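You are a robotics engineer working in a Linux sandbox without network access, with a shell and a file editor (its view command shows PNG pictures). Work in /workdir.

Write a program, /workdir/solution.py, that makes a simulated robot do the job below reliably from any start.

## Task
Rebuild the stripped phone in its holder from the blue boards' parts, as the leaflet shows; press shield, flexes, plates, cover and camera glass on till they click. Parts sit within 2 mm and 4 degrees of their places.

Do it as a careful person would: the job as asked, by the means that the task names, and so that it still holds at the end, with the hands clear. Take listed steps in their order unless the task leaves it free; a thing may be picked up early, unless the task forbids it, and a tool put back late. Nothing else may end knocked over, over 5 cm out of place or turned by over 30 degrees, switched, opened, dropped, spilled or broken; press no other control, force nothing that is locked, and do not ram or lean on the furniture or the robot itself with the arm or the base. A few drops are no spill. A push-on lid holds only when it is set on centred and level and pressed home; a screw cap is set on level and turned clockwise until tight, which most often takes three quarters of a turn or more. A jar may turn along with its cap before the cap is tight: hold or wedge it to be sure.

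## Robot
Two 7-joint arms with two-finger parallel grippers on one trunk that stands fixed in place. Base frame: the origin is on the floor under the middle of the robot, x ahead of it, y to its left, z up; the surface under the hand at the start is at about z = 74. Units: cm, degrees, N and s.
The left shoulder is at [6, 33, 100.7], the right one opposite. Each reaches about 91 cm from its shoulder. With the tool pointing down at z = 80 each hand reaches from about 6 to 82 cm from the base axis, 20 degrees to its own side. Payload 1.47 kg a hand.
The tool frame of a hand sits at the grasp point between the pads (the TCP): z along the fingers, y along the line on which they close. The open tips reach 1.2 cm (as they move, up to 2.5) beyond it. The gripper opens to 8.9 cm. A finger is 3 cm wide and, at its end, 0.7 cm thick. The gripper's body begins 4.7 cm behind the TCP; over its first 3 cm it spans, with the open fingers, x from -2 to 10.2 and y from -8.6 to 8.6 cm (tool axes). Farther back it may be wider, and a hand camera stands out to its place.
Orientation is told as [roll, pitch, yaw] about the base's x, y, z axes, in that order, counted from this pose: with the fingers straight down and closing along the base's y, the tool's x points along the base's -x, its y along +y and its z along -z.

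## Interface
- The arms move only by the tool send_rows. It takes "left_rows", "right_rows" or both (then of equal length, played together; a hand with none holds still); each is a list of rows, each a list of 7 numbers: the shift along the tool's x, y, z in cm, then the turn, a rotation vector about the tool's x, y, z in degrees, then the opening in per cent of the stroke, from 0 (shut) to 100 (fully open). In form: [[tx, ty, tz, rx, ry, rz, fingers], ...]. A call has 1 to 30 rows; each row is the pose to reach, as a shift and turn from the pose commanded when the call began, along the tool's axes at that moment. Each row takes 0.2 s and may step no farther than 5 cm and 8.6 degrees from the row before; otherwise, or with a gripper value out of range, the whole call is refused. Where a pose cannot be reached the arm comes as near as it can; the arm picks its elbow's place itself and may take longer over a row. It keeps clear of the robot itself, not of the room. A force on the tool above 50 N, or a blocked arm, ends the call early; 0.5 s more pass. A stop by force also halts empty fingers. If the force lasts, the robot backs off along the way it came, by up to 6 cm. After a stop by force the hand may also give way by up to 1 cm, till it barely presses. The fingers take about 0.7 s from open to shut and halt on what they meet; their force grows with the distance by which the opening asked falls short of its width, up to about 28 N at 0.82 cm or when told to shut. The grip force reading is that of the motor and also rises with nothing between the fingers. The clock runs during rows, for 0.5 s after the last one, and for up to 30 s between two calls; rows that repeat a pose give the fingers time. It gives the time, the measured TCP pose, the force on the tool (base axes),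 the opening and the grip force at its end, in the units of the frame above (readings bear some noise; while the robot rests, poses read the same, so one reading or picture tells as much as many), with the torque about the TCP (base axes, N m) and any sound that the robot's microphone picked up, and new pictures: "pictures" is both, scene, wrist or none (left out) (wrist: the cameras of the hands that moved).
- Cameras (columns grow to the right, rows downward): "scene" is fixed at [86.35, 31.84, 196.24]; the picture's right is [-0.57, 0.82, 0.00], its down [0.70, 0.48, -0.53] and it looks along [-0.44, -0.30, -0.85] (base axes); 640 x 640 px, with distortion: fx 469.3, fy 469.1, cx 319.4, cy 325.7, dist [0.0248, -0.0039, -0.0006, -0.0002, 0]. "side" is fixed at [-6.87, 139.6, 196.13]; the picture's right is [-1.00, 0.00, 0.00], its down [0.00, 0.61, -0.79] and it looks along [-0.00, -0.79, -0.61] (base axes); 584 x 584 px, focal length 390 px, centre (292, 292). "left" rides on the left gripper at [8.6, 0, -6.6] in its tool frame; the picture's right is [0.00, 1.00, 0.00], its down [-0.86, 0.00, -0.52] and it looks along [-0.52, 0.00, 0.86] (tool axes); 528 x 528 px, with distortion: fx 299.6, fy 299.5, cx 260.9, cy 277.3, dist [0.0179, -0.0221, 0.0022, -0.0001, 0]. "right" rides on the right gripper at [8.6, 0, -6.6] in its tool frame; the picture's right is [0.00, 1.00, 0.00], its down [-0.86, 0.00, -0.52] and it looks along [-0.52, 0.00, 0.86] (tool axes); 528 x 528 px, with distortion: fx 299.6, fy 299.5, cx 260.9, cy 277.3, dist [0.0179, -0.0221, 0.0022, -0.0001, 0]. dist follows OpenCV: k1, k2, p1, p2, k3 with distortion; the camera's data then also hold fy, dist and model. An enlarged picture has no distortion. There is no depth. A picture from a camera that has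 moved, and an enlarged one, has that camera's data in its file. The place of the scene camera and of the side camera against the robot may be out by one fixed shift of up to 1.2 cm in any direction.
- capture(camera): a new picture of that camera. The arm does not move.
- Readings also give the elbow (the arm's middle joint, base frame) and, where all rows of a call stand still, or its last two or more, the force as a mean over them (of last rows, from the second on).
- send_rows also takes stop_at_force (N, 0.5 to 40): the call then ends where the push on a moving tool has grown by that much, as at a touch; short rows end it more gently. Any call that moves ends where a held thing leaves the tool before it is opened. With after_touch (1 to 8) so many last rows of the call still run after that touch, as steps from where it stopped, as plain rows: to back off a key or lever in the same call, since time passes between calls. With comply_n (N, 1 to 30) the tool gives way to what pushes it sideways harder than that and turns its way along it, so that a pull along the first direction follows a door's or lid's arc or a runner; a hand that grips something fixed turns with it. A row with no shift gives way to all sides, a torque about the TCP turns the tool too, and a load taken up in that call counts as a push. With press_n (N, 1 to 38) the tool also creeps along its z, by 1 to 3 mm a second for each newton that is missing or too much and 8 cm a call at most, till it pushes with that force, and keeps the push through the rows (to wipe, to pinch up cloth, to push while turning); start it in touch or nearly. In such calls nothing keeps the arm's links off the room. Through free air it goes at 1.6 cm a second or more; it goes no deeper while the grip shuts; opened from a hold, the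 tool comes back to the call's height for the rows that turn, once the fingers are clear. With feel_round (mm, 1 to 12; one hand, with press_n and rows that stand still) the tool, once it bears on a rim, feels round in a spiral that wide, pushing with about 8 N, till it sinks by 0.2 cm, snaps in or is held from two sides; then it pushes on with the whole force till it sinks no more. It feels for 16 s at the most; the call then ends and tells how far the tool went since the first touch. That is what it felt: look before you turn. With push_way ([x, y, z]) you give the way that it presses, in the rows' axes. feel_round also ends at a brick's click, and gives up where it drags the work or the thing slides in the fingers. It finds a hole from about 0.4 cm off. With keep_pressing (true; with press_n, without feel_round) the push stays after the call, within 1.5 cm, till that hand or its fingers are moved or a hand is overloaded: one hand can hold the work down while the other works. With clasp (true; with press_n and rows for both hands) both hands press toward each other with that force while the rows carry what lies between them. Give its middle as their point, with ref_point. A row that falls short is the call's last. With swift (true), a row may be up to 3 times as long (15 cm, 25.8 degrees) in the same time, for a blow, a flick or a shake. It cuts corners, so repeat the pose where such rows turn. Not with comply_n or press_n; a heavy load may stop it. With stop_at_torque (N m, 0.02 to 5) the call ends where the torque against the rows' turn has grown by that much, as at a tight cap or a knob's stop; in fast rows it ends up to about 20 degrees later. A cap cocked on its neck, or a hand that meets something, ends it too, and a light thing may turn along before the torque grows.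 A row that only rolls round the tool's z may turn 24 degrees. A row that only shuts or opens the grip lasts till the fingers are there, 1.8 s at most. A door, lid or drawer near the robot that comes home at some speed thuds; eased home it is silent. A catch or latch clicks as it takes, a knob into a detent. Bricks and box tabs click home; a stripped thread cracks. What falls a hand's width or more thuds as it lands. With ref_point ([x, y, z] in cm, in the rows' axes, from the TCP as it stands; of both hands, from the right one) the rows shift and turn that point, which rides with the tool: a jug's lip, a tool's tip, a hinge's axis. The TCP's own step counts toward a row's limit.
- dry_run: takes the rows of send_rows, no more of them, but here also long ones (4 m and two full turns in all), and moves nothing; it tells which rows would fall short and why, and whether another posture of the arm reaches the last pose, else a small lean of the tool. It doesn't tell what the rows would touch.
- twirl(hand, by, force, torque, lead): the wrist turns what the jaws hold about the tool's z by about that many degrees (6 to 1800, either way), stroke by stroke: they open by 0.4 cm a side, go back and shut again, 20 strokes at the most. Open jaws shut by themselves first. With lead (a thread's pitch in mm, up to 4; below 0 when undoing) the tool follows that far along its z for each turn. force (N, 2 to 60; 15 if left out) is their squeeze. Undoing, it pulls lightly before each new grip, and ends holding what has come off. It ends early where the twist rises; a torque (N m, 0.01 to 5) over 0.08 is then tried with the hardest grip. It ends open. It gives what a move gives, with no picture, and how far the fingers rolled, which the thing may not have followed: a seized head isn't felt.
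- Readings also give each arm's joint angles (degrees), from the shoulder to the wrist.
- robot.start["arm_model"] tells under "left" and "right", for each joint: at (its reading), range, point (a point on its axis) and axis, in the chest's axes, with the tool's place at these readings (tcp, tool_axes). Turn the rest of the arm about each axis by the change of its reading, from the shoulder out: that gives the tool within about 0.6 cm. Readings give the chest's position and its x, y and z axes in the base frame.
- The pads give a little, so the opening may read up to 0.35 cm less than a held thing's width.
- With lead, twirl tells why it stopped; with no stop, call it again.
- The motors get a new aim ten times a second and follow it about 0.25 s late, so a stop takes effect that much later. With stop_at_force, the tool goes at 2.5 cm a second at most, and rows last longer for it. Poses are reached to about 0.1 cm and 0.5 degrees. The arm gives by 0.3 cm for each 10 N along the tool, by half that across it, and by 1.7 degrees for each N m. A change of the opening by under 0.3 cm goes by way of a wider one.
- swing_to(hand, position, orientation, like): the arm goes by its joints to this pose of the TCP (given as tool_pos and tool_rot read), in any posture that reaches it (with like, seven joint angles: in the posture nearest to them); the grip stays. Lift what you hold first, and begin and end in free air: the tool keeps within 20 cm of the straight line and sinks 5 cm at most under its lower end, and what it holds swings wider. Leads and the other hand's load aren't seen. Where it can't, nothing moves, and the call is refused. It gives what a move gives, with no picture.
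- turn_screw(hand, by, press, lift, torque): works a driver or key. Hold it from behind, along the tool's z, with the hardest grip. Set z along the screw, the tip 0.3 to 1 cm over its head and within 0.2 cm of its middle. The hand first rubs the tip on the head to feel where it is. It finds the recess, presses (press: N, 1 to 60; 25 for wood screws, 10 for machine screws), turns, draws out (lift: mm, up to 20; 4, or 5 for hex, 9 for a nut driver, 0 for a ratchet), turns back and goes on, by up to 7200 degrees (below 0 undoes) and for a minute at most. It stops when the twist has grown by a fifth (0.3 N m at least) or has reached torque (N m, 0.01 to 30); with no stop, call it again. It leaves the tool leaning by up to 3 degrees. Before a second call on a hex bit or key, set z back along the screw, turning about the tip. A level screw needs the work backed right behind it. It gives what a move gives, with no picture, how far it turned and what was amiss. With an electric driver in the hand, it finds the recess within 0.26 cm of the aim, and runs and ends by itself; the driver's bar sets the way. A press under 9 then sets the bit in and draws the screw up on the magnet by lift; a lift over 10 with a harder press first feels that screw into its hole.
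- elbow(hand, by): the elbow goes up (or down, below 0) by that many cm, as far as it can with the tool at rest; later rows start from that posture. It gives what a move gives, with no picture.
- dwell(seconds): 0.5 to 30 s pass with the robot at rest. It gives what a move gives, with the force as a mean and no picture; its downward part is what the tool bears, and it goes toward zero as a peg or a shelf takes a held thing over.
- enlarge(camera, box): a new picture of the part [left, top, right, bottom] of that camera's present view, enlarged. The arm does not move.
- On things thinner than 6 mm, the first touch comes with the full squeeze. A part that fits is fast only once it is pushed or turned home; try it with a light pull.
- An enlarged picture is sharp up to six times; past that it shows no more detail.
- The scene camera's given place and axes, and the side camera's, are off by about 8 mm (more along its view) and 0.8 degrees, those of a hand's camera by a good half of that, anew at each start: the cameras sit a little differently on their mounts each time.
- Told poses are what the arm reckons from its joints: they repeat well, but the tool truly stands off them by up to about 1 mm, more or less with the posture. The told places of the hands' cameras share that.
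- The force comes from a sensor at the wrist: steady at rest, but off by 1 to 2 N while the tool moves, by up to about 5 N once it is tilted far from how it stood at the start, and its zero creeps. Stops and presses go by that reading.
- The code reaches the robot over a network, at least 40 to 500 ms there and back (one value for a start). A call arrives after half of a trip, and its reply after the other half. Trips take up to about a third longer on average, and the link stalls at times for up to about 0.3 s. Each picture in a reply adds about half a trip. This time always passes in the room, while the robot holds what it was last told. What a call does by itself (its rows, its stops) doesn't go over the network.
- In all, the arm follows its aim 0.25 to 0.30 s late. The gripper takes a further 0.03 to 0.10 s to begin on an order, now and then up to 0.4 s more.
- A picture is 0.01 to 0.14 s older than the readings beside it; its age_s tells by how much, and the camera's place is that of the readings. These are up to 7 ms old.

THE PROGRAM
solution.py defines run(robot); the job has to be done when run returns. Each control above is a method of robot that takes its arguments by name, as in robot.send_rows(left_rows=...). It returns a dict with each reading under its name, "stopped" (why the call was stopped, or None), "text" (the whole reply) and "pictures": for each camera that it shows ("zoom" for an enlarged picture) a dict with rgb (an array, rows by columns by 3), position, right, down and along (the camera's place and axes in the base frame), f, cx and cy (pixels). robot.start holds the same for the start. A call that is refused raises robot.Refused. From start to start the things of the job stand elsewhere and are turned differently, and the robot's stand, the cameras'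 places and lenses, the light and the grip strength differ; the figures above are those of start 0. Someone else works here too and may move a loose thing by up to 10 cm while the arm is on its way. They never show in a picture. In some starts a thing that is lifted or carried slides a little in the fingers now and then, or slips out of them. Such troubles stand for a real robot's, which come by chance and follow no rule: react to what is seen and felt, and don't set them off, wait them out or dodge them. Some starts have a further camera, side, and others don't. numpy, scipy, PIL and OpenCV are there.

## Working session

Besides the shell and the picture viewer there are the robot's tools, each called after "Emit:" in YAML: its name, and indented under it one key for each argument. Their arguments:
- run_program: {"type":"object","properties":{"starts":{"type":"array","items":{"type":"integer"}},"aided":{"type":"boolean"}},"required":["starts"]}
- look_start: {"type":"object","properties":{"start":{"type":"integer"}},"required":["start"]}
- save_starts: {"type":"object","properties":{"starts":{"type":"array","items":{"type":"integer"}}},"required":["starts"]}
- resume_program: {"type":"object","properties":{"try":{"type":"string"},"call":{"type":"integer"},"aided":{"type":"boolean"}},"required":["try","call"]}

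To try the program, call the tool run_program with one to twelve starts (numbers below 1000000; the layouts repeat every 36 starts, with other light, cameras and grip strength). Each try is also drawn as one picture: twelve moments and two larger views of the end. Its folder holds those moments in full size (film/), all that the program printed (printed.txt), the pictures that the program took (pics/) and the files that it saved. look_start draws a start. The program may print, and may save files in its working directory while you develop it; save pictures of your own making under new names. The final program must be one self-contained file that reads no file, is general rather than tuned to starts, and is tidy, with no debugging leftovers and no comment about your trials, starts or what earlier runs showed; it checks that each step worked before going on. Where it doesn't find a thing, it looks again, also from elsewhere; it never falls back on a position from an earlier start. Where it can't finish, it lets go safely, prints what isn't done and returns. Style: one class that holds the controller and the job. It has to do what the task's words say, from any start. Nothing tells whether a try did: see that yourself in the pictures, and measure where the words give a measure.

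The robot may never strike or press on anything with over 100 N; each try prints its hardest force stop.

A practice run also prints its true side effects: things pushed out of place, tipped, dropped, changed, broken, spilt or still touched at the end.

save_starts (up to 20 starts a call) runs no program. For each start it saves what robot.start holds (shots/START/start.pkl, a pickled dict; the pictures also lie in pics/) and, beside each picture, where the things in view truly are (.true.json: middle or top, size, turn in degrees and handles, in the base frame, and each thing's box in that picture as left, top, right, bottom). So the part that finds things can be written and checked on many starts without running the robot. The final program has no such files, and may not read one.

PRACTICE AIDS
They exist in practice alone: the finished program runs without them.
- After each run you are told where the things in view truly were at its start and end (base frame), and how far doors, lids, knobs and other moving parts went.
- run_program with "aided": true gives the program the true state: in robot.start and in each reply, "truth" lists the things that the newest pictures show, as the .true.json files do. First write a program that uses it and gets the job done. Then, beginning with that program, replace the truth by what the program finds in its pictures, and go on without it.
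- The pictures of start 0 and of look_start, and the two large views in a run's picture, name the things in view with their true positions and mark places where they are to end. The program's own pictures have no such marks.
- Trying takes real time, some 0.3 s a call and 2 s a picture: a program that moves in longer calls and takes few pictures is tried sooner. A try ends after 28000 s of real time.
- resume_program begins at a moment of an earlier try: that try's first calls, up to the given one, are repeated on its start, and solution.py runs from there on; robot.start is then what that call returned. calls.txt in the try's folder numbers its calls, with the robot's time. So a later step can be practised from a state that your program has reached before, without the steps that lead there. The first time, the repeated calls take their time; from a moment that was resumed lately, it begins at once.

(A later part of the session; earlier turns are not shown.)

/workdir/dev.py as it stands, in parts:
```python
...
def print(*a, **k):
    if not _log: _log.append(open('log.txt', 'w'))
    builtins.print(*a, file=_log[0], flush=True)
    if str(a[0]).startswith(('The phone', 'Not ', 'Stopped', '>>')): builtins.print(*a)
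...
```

View /workdir/tmp/a.png

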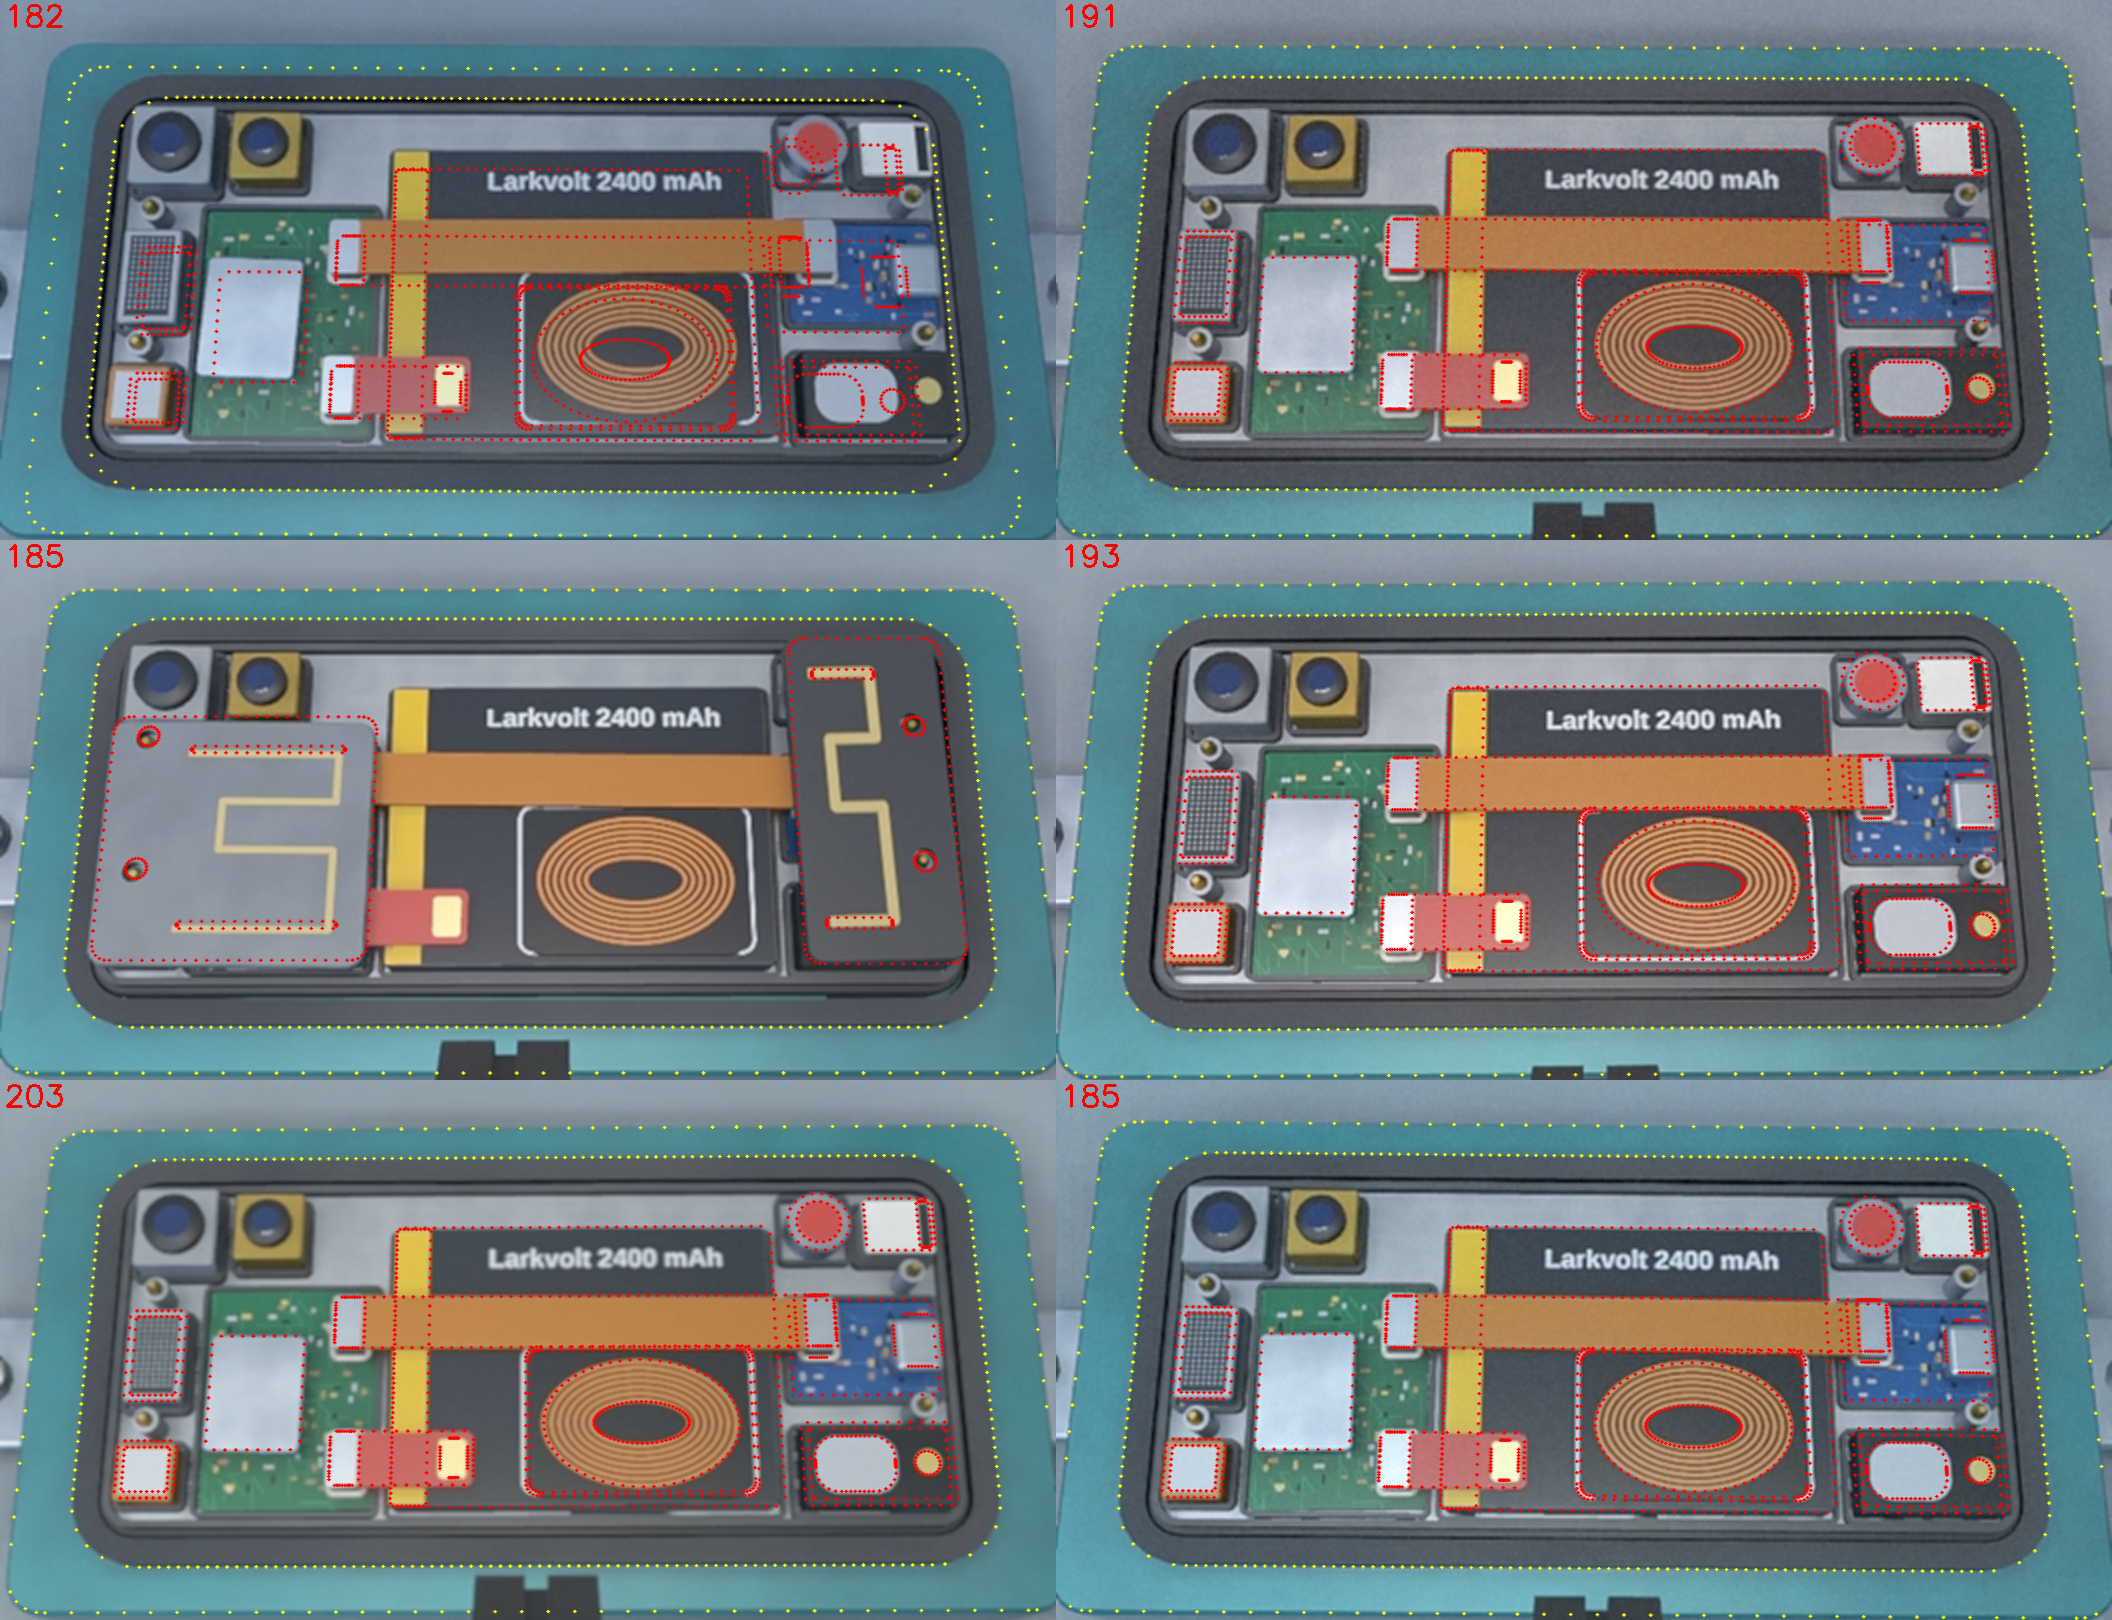

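```bash
cd /workdir && cat > solution.py <<'E'
def run(robot):
    seen = {}
    for box in ([130, 130, 270, 270], [260, 130, 400, 270], [130, 230, 270, 370], [260, 230, 400, 370], [150, 150, 380, 380]):
        for t in robot.enlarge(camera="right", box=box).get("truth") or []:
            seen[t["name"]] = (t.get("centre"), t.get("yaw"), t.get("tilt"))
    for k, v in seen.items():
        print(k, v)
    raise SystemError("end of probe")
E
```

```text
(no output)
```

Emit:
resume_program:
  try: "054_start203"
  call: 427
  aided: true

```text
start 203: the program crashed; ended at 547 s after 5 calls; force stops 0; side effects: none; picture: runs/055_start203/film.png
truly, at the start (base frame, cm): green main board middle [69.3, 26.8, 75.5], turned -89.0 degrees; blue dock board middle [57.5, -8.9, 75.5], turned -103.0 degrees; ear speaker middle [61.8, 27.9, 75.5], turned -89.0 degrees; front camera middle [61.9, 23.7, 75.6], turned -89.0 degrees; main camera middle [61.9, 19.5, 75.7], turned -89.0 degrees; wide camera middle [65.8, 19.6, 75.7], turned -89.0 degrees; speaker box middle [56.2, -14.2, 75.6], turned -103.0 degrees; coin motor middle [55.2, -18.4, 75.5], turned -103.0 degrees; headphone jack middle [54.3, -22.3, 75.6], turned -103.0 degrees; slim battery middle [63.0, -11.6, 75.5], turned -103.0 degrees; charging coil middle [60.0, -21.4, 75.4], turned -103.0 degrees; chip shield middle [70.2, 20.9, 75.3], turned -89.0 degrees; long flex middle [68.3, -14.1, 75.2], turned -103.0 degrees; battery flex middle [64.7, -23.1, 75.2], turned -103.0 degrees; board cover plate middle [76.3, 26.1, 75.4], turned -89.0 degrees; dock cover plate middle [77.4, 20.4, 75.4], turned -89.0 degrees
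truly, at the end (base frame, cm): green main board middle [73.7, 7.3, 75.8], turned -90.0 degrees; blue dock board middle [74.4, -1.8, 75.9], turned -90.0 degrees; ear speaker middle [74.3, 9.4, 75.9], turned -90.0 degrees; front camera middle [72.4, 9.4, 75.9], turned -91.0 degrees; main camera middle [76.4, 9.2, 76.0], turned -90.0 degrees; wide camera middle [76.4, 7.7, 76.0], turned -90.0 degrees; speaker box middle [72.5, -1.8, 75.9], turned -90.0 degrees; coin motor middle [76.5, -1.1, 75.9], turned -94.0 degrees; headphone jack middle [76.4, -2.4, 75.9], turned -90.0 degrees; slim battery middle [74.1, 2.7, 75.9], turned -90.0 degrees; charging coil middle [73.1, 1.9, 76.2], turned -90.0 degrees; chip shield middle [73.7, 7.8, 76.0], turned -91.0 degrees; long flex middle [74.8, 2.7, 76.0], turned -91.0 degrees; battery flex middle [72.6, 5.5, 76.0], turned -90.0 degrees; board cover plate middle [76.3, 26.1, 75.4], turned -89.0 degrees; dock cover plate middle [77.4, 20.4, 75.4], turned -89.0 degrees
green main board ([73.7, 7.3, 75.8], -90.0, 0)
blue dock board ([74.4, -1.8, 75.9], -90.0, 0)
ear speaker ([74.3, 9.4, 75.9], -90.0, 0)
front camera ([72.4, 9.4, 75.9], -91.0, 0)
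main camera ([76.4, 9.2, 76.0], -90.0, 0)
wide camera ([76.4, 7.7, 76.0], -90.0, 0)
speaker box ([72.5, -1.8, 75.9], -90.0, 0)
coin motor ([76.5, -1.1, 75.9], -94.0, 0)
headphone jack ([76.4, -2.4, 75.9], -90.0, 0)
slim battery ([74.1, 2.7, 75.9], -90.0, 0)
charging coil ([73.1, 1.9, 76.2], -90.0, 0)
chip shield ([73.7, 7.8, 76.0], -91.0, 0)
long flex ([74.8, 2.7, 76.0], -91.0, 0)
battery flex ([72.6, 5.5, 76.0], -90.0, 0)
board cover plate ([76.3, 26.1, 75.4], -89.0, 0)
dock cover plate ([77.4, 20.4, 75.4], -89.0, 0)
Traceback (most recent call last):
  File "solution.py", line 8, in run
    raise SystemError("end of probe")
SystemError: end of probe
```

Emit:
resume_program:
  try: "053_start193"
  call: 454
  aided: true

```text
start 193: the program crashed; ended at 654 s after 5 calls; force stops 0; side effects: none; picture: runs/056_start193/film.png
truly, at the start (base frame, cm): green main board middle [61.1, 28.7, 75.5], turned -79.0 degrees; blue dock board middle [55.7, -9.7, 75.5], turned -84.0 degrees; ear speaker middle [53.5, 28.4, 75.5], turned -79.0 degrees; front camera middle [54.4, 24.3, 75.6], turned -79.0 degrees; main camera middle [55.2, 20.2, 75.7], turned -79.0 degrees; wide camera middle [59.0, 20.9, 75.7], turned -79.0 degrees; speaker box middle [56.2, -15.1, 75.6], turned -84.0 degrees; coin motor middle [56.6, -19.5, 75.5], turned -84.0 degrees; headphone jack middle [57.0, -23.5, 75.6], turned -84.0 degrees; slim battery middle [61.8, -10.5, 75.5], turned -84.0 degrees; charging coil middle [62.1, -20.8, 75.4], turned -84.0 degrees; chip shield middle [63.1, 23.0, 75.3], turned -79.0 degrees; long flex middle [67.6, -11.2, 75.2], turned -84.0 degrees; battery flex middle [67.1, -20.9, 75.2], turned -84.0 degrees; board cover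 plate middle [68.2, 29.3, 75.4], turned -79.0 degrees; dock cover plate middle [70.3, 23.8, 75.4], turned -79.0 degrees
truly, at the end (base frame, cm): green main board middle [68.7, 12.3, 75.8], turned -90.0 degrees; blue dock board middle [69.5, 3.2, 75.9], turned -91.0 degrees; ear speaker middle [69.3, 14.4, 75.9], turned -90.0 degrees; front camera middle [67.5, 14.4, 75.9], turned -90.0 degrees; main camera middle [71.5, 14.2, 76.0], turned -90.0 degrees; wide camera middle [71.5, 12.7, 76.0], turned -90.0 degrees; speaker box middle [67.5, 3.2, 75.9], turned -90.0 degrees; coin motor middle [71.5, 3.8, 75.9], turned -89.0 degrees; headphone jack middle [71.4, 2.6, 75.9], turned -89.0 degrees; slim battery middle [69.1, 7.7, 75.9], turned -90.0 degrees; charging coil middle [68.2, 6.8, 76.2], turned -90.0 degrees; chip shield middle [68.7, 12.8, 76.0], turned -91.0 degrees; long flex middle [69.8, 7.7, 76.0], turned -90.0 degrees; battery flex middle [67.6, 10.5, 76.0], turned -90.0 degrees; board cover plate middle [68.2, 29.3, 75.4], turned -79.0 degrees; dock cover plate middle [70.3, 23.8, 75.4], turned -79.0 degrees
green main board ([68.7, 12.3, 75.8], -90.0, 0)
blue dock board ([69.5, 3.2, 75.9], -91.0, 0)
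ear speaker ([69.3, 14.4, 75.9], -90.0, 0)
front camera ([67.5, 14.4, 75.9], -90.0, 0)
main camera ([71.5, 14.2, 76.0], -90.0, 0)
wide camera ([71.5, 12.7, 76.0], -90.0, 0)
speaker box ([67.5, 3.2, 75.9], -90.0, 0)
coin motor ([71.5, 3.8, 75.9], -89.0, 0)
headphone jack ([71.4, 2.6, 75.9], -89.0, 0)
slim battery ([69.1, 7.7, 75.9], -90.0, 0)
charging coil ([68.2, 6.8, 76.2], -90.0, 0)
chip shield ([68.7, 12.8, 76.0], -91.0, 0)
long flex ([69.8, 7.7, 76.0], -90.0, 0)
battery flex ([67.6, 10.5, 76.0], -90.0, 0)
board cover plate ([68.2, 29.3, 75.4], -79.0, 0)
dock cover plate ([70.3, 23.8, 75.4], -79.0, 0)
Traceback (most recent call last):
  File "solution.py", line 8, in run
    raise SystemError("end of probe")
SystemError: end of probe
```

Emit:
resume_program:
  try: "053_start182"
  call: 491
  aided: true

```text
start 182: the program crashed; ended at 750 s after 5 calls; force stops 0; side effects: none; picture: runs/057_start182/film.png
truly, at the start (base frame, cm): green main board middle [64.6, 31.4, 75.5], turned -89.0 degrees; blue dock board middle [59.8, -10.6, 75.5], turned -83.0 degrees; ear speaker middle [57.1, 32.5, 75.5], turned -89.0 degrees; front camera middle [57.1, 28.3, 75.6], turned -89.0 degrees; main camera middle [57.2, 24.1, 75.7], turned -89.0 degrees; wide camera middle [61.1, 24.1, 75.7], turned -89.0 degrees; speaker box middle [60.5, -16.0, 75.6], turned -83.0 degrees; coin motor middle [61.0, -20.4, 75.5], turned -83.0 degrees; headphone jack middle [61.5, -24.3, 75.6], turned -83.0 degrees; slim battery middle [65.9, -11.3, 75.5], turned -83.0 degrees; charging coil middle [66.5, -21.5, 75.4], turned -83.0 degrees; chip shield middle [65.5, 25.4, 75.3], turned -89.0 degrees; long flex middle [71.7, -11.8, 75.2], turned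 -83.0 degrees; battery flex middle [71.5, -21.5, 75.2], turned -83.0 degrees; board cover plate middle [71.6, 30.7, 75.4], turned -89.0 degrees; dock cover plate middle [72.7, 24.9, 75.4], turned -89.0 degrees
truly, at the end (base frame, cm): green main board middle [73.6, 12.3, 75.8], turned -90.0 degrees; blue dock board middle [74.5, 3.2, 75.9], turned -91.0 degrees; ear speaker middle [74.3, 14.4, 75.9], turned -90.0 degrees; front camera middle [72.4, 14.4, 75.9], turned -91.0 degrees; main camera middle [76.4, 14.2, 76.0], turned -90.0 degrees; wide camera middle [76.4, 12.7, 76.0], turned -90.0 degrees; speaker box middle [72.5, 3.2, 75.9], turned -90.0 degrees; coin motor middle [76.6, 3.8, 75.9], turned -75.0 degrees; headphone jack middle [76.4, 2.6, 75.9], turned -90.0 degrees; slim battery middle [74.1, 7.7, 75.9], turned -90.0 degrees; charging coil middle [73.2, 6.8, 76.2], turned -90.0 degrees; chip shield middle [73.6, 12.8, 76.0], turned -92.0 degrees; long flex middle [74.8, 7.7, 76.0], turned -90.0 degrees; battery flex middle [72.6, 10.5, 76.0], turned -90.0 degrees; board cover plate middle [71.6, 30.7, 75.4], turned -89.0 degrees; dock cover plate middle [72.7, 24.9, 75.4], turned -89.0 degrees
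green main board ([73.6, 12.3, 75.8], -90.0, 0)
blue dock board ([74.5, 3.2, 75.9], -91.0, 0)
ear speaker ([74.3, 14.4, 75.9], -90.0, 0)
front camera ([72.4, 14.4, 75.9], -91.0, 0)
main camera ([76.4, 14.2, 76.0], -90.0, 0)
wide camera ([76.4, 12.7, 76.0], -90.0, 0)
speaker box ([72.5, 3.2, 75.9], -90.0, 0)
coin motor ([76.6, 3.8, 75.9], -75.0, 0)
headphone jack ([76.4, 2.6, 75.9], -90.0, 0)
slim battery ([74.1, 7.7, 75.9], -90.0, 0)
charging coil ([73.2, 6.8, 76.2], -90.0, 0)
chip shield ([73.6, 12.8, 76.0], -92.0, 0)
long flex ([74.8, 7.7, 76.0], -90.0, 0)
battery flex ([72.6, 10.5, 76.0], -90.0, 0)
board cover plate ([71.6, 30.7, 75.4], -89.0, 0)
dock cover plate ([72.7, 24.9, 75.4], -89.0, 0)
Traceback (most recent call last):
  File "solution.py", line 8, in run
    raise SystemError("end of probe")
SystemError: end of probe
```

```bash
cd /workdir && cp core_v19_verified.py solution.py && cmp solution.py runs/054_start205/solution.py && echo restored
```

```text
restored
```

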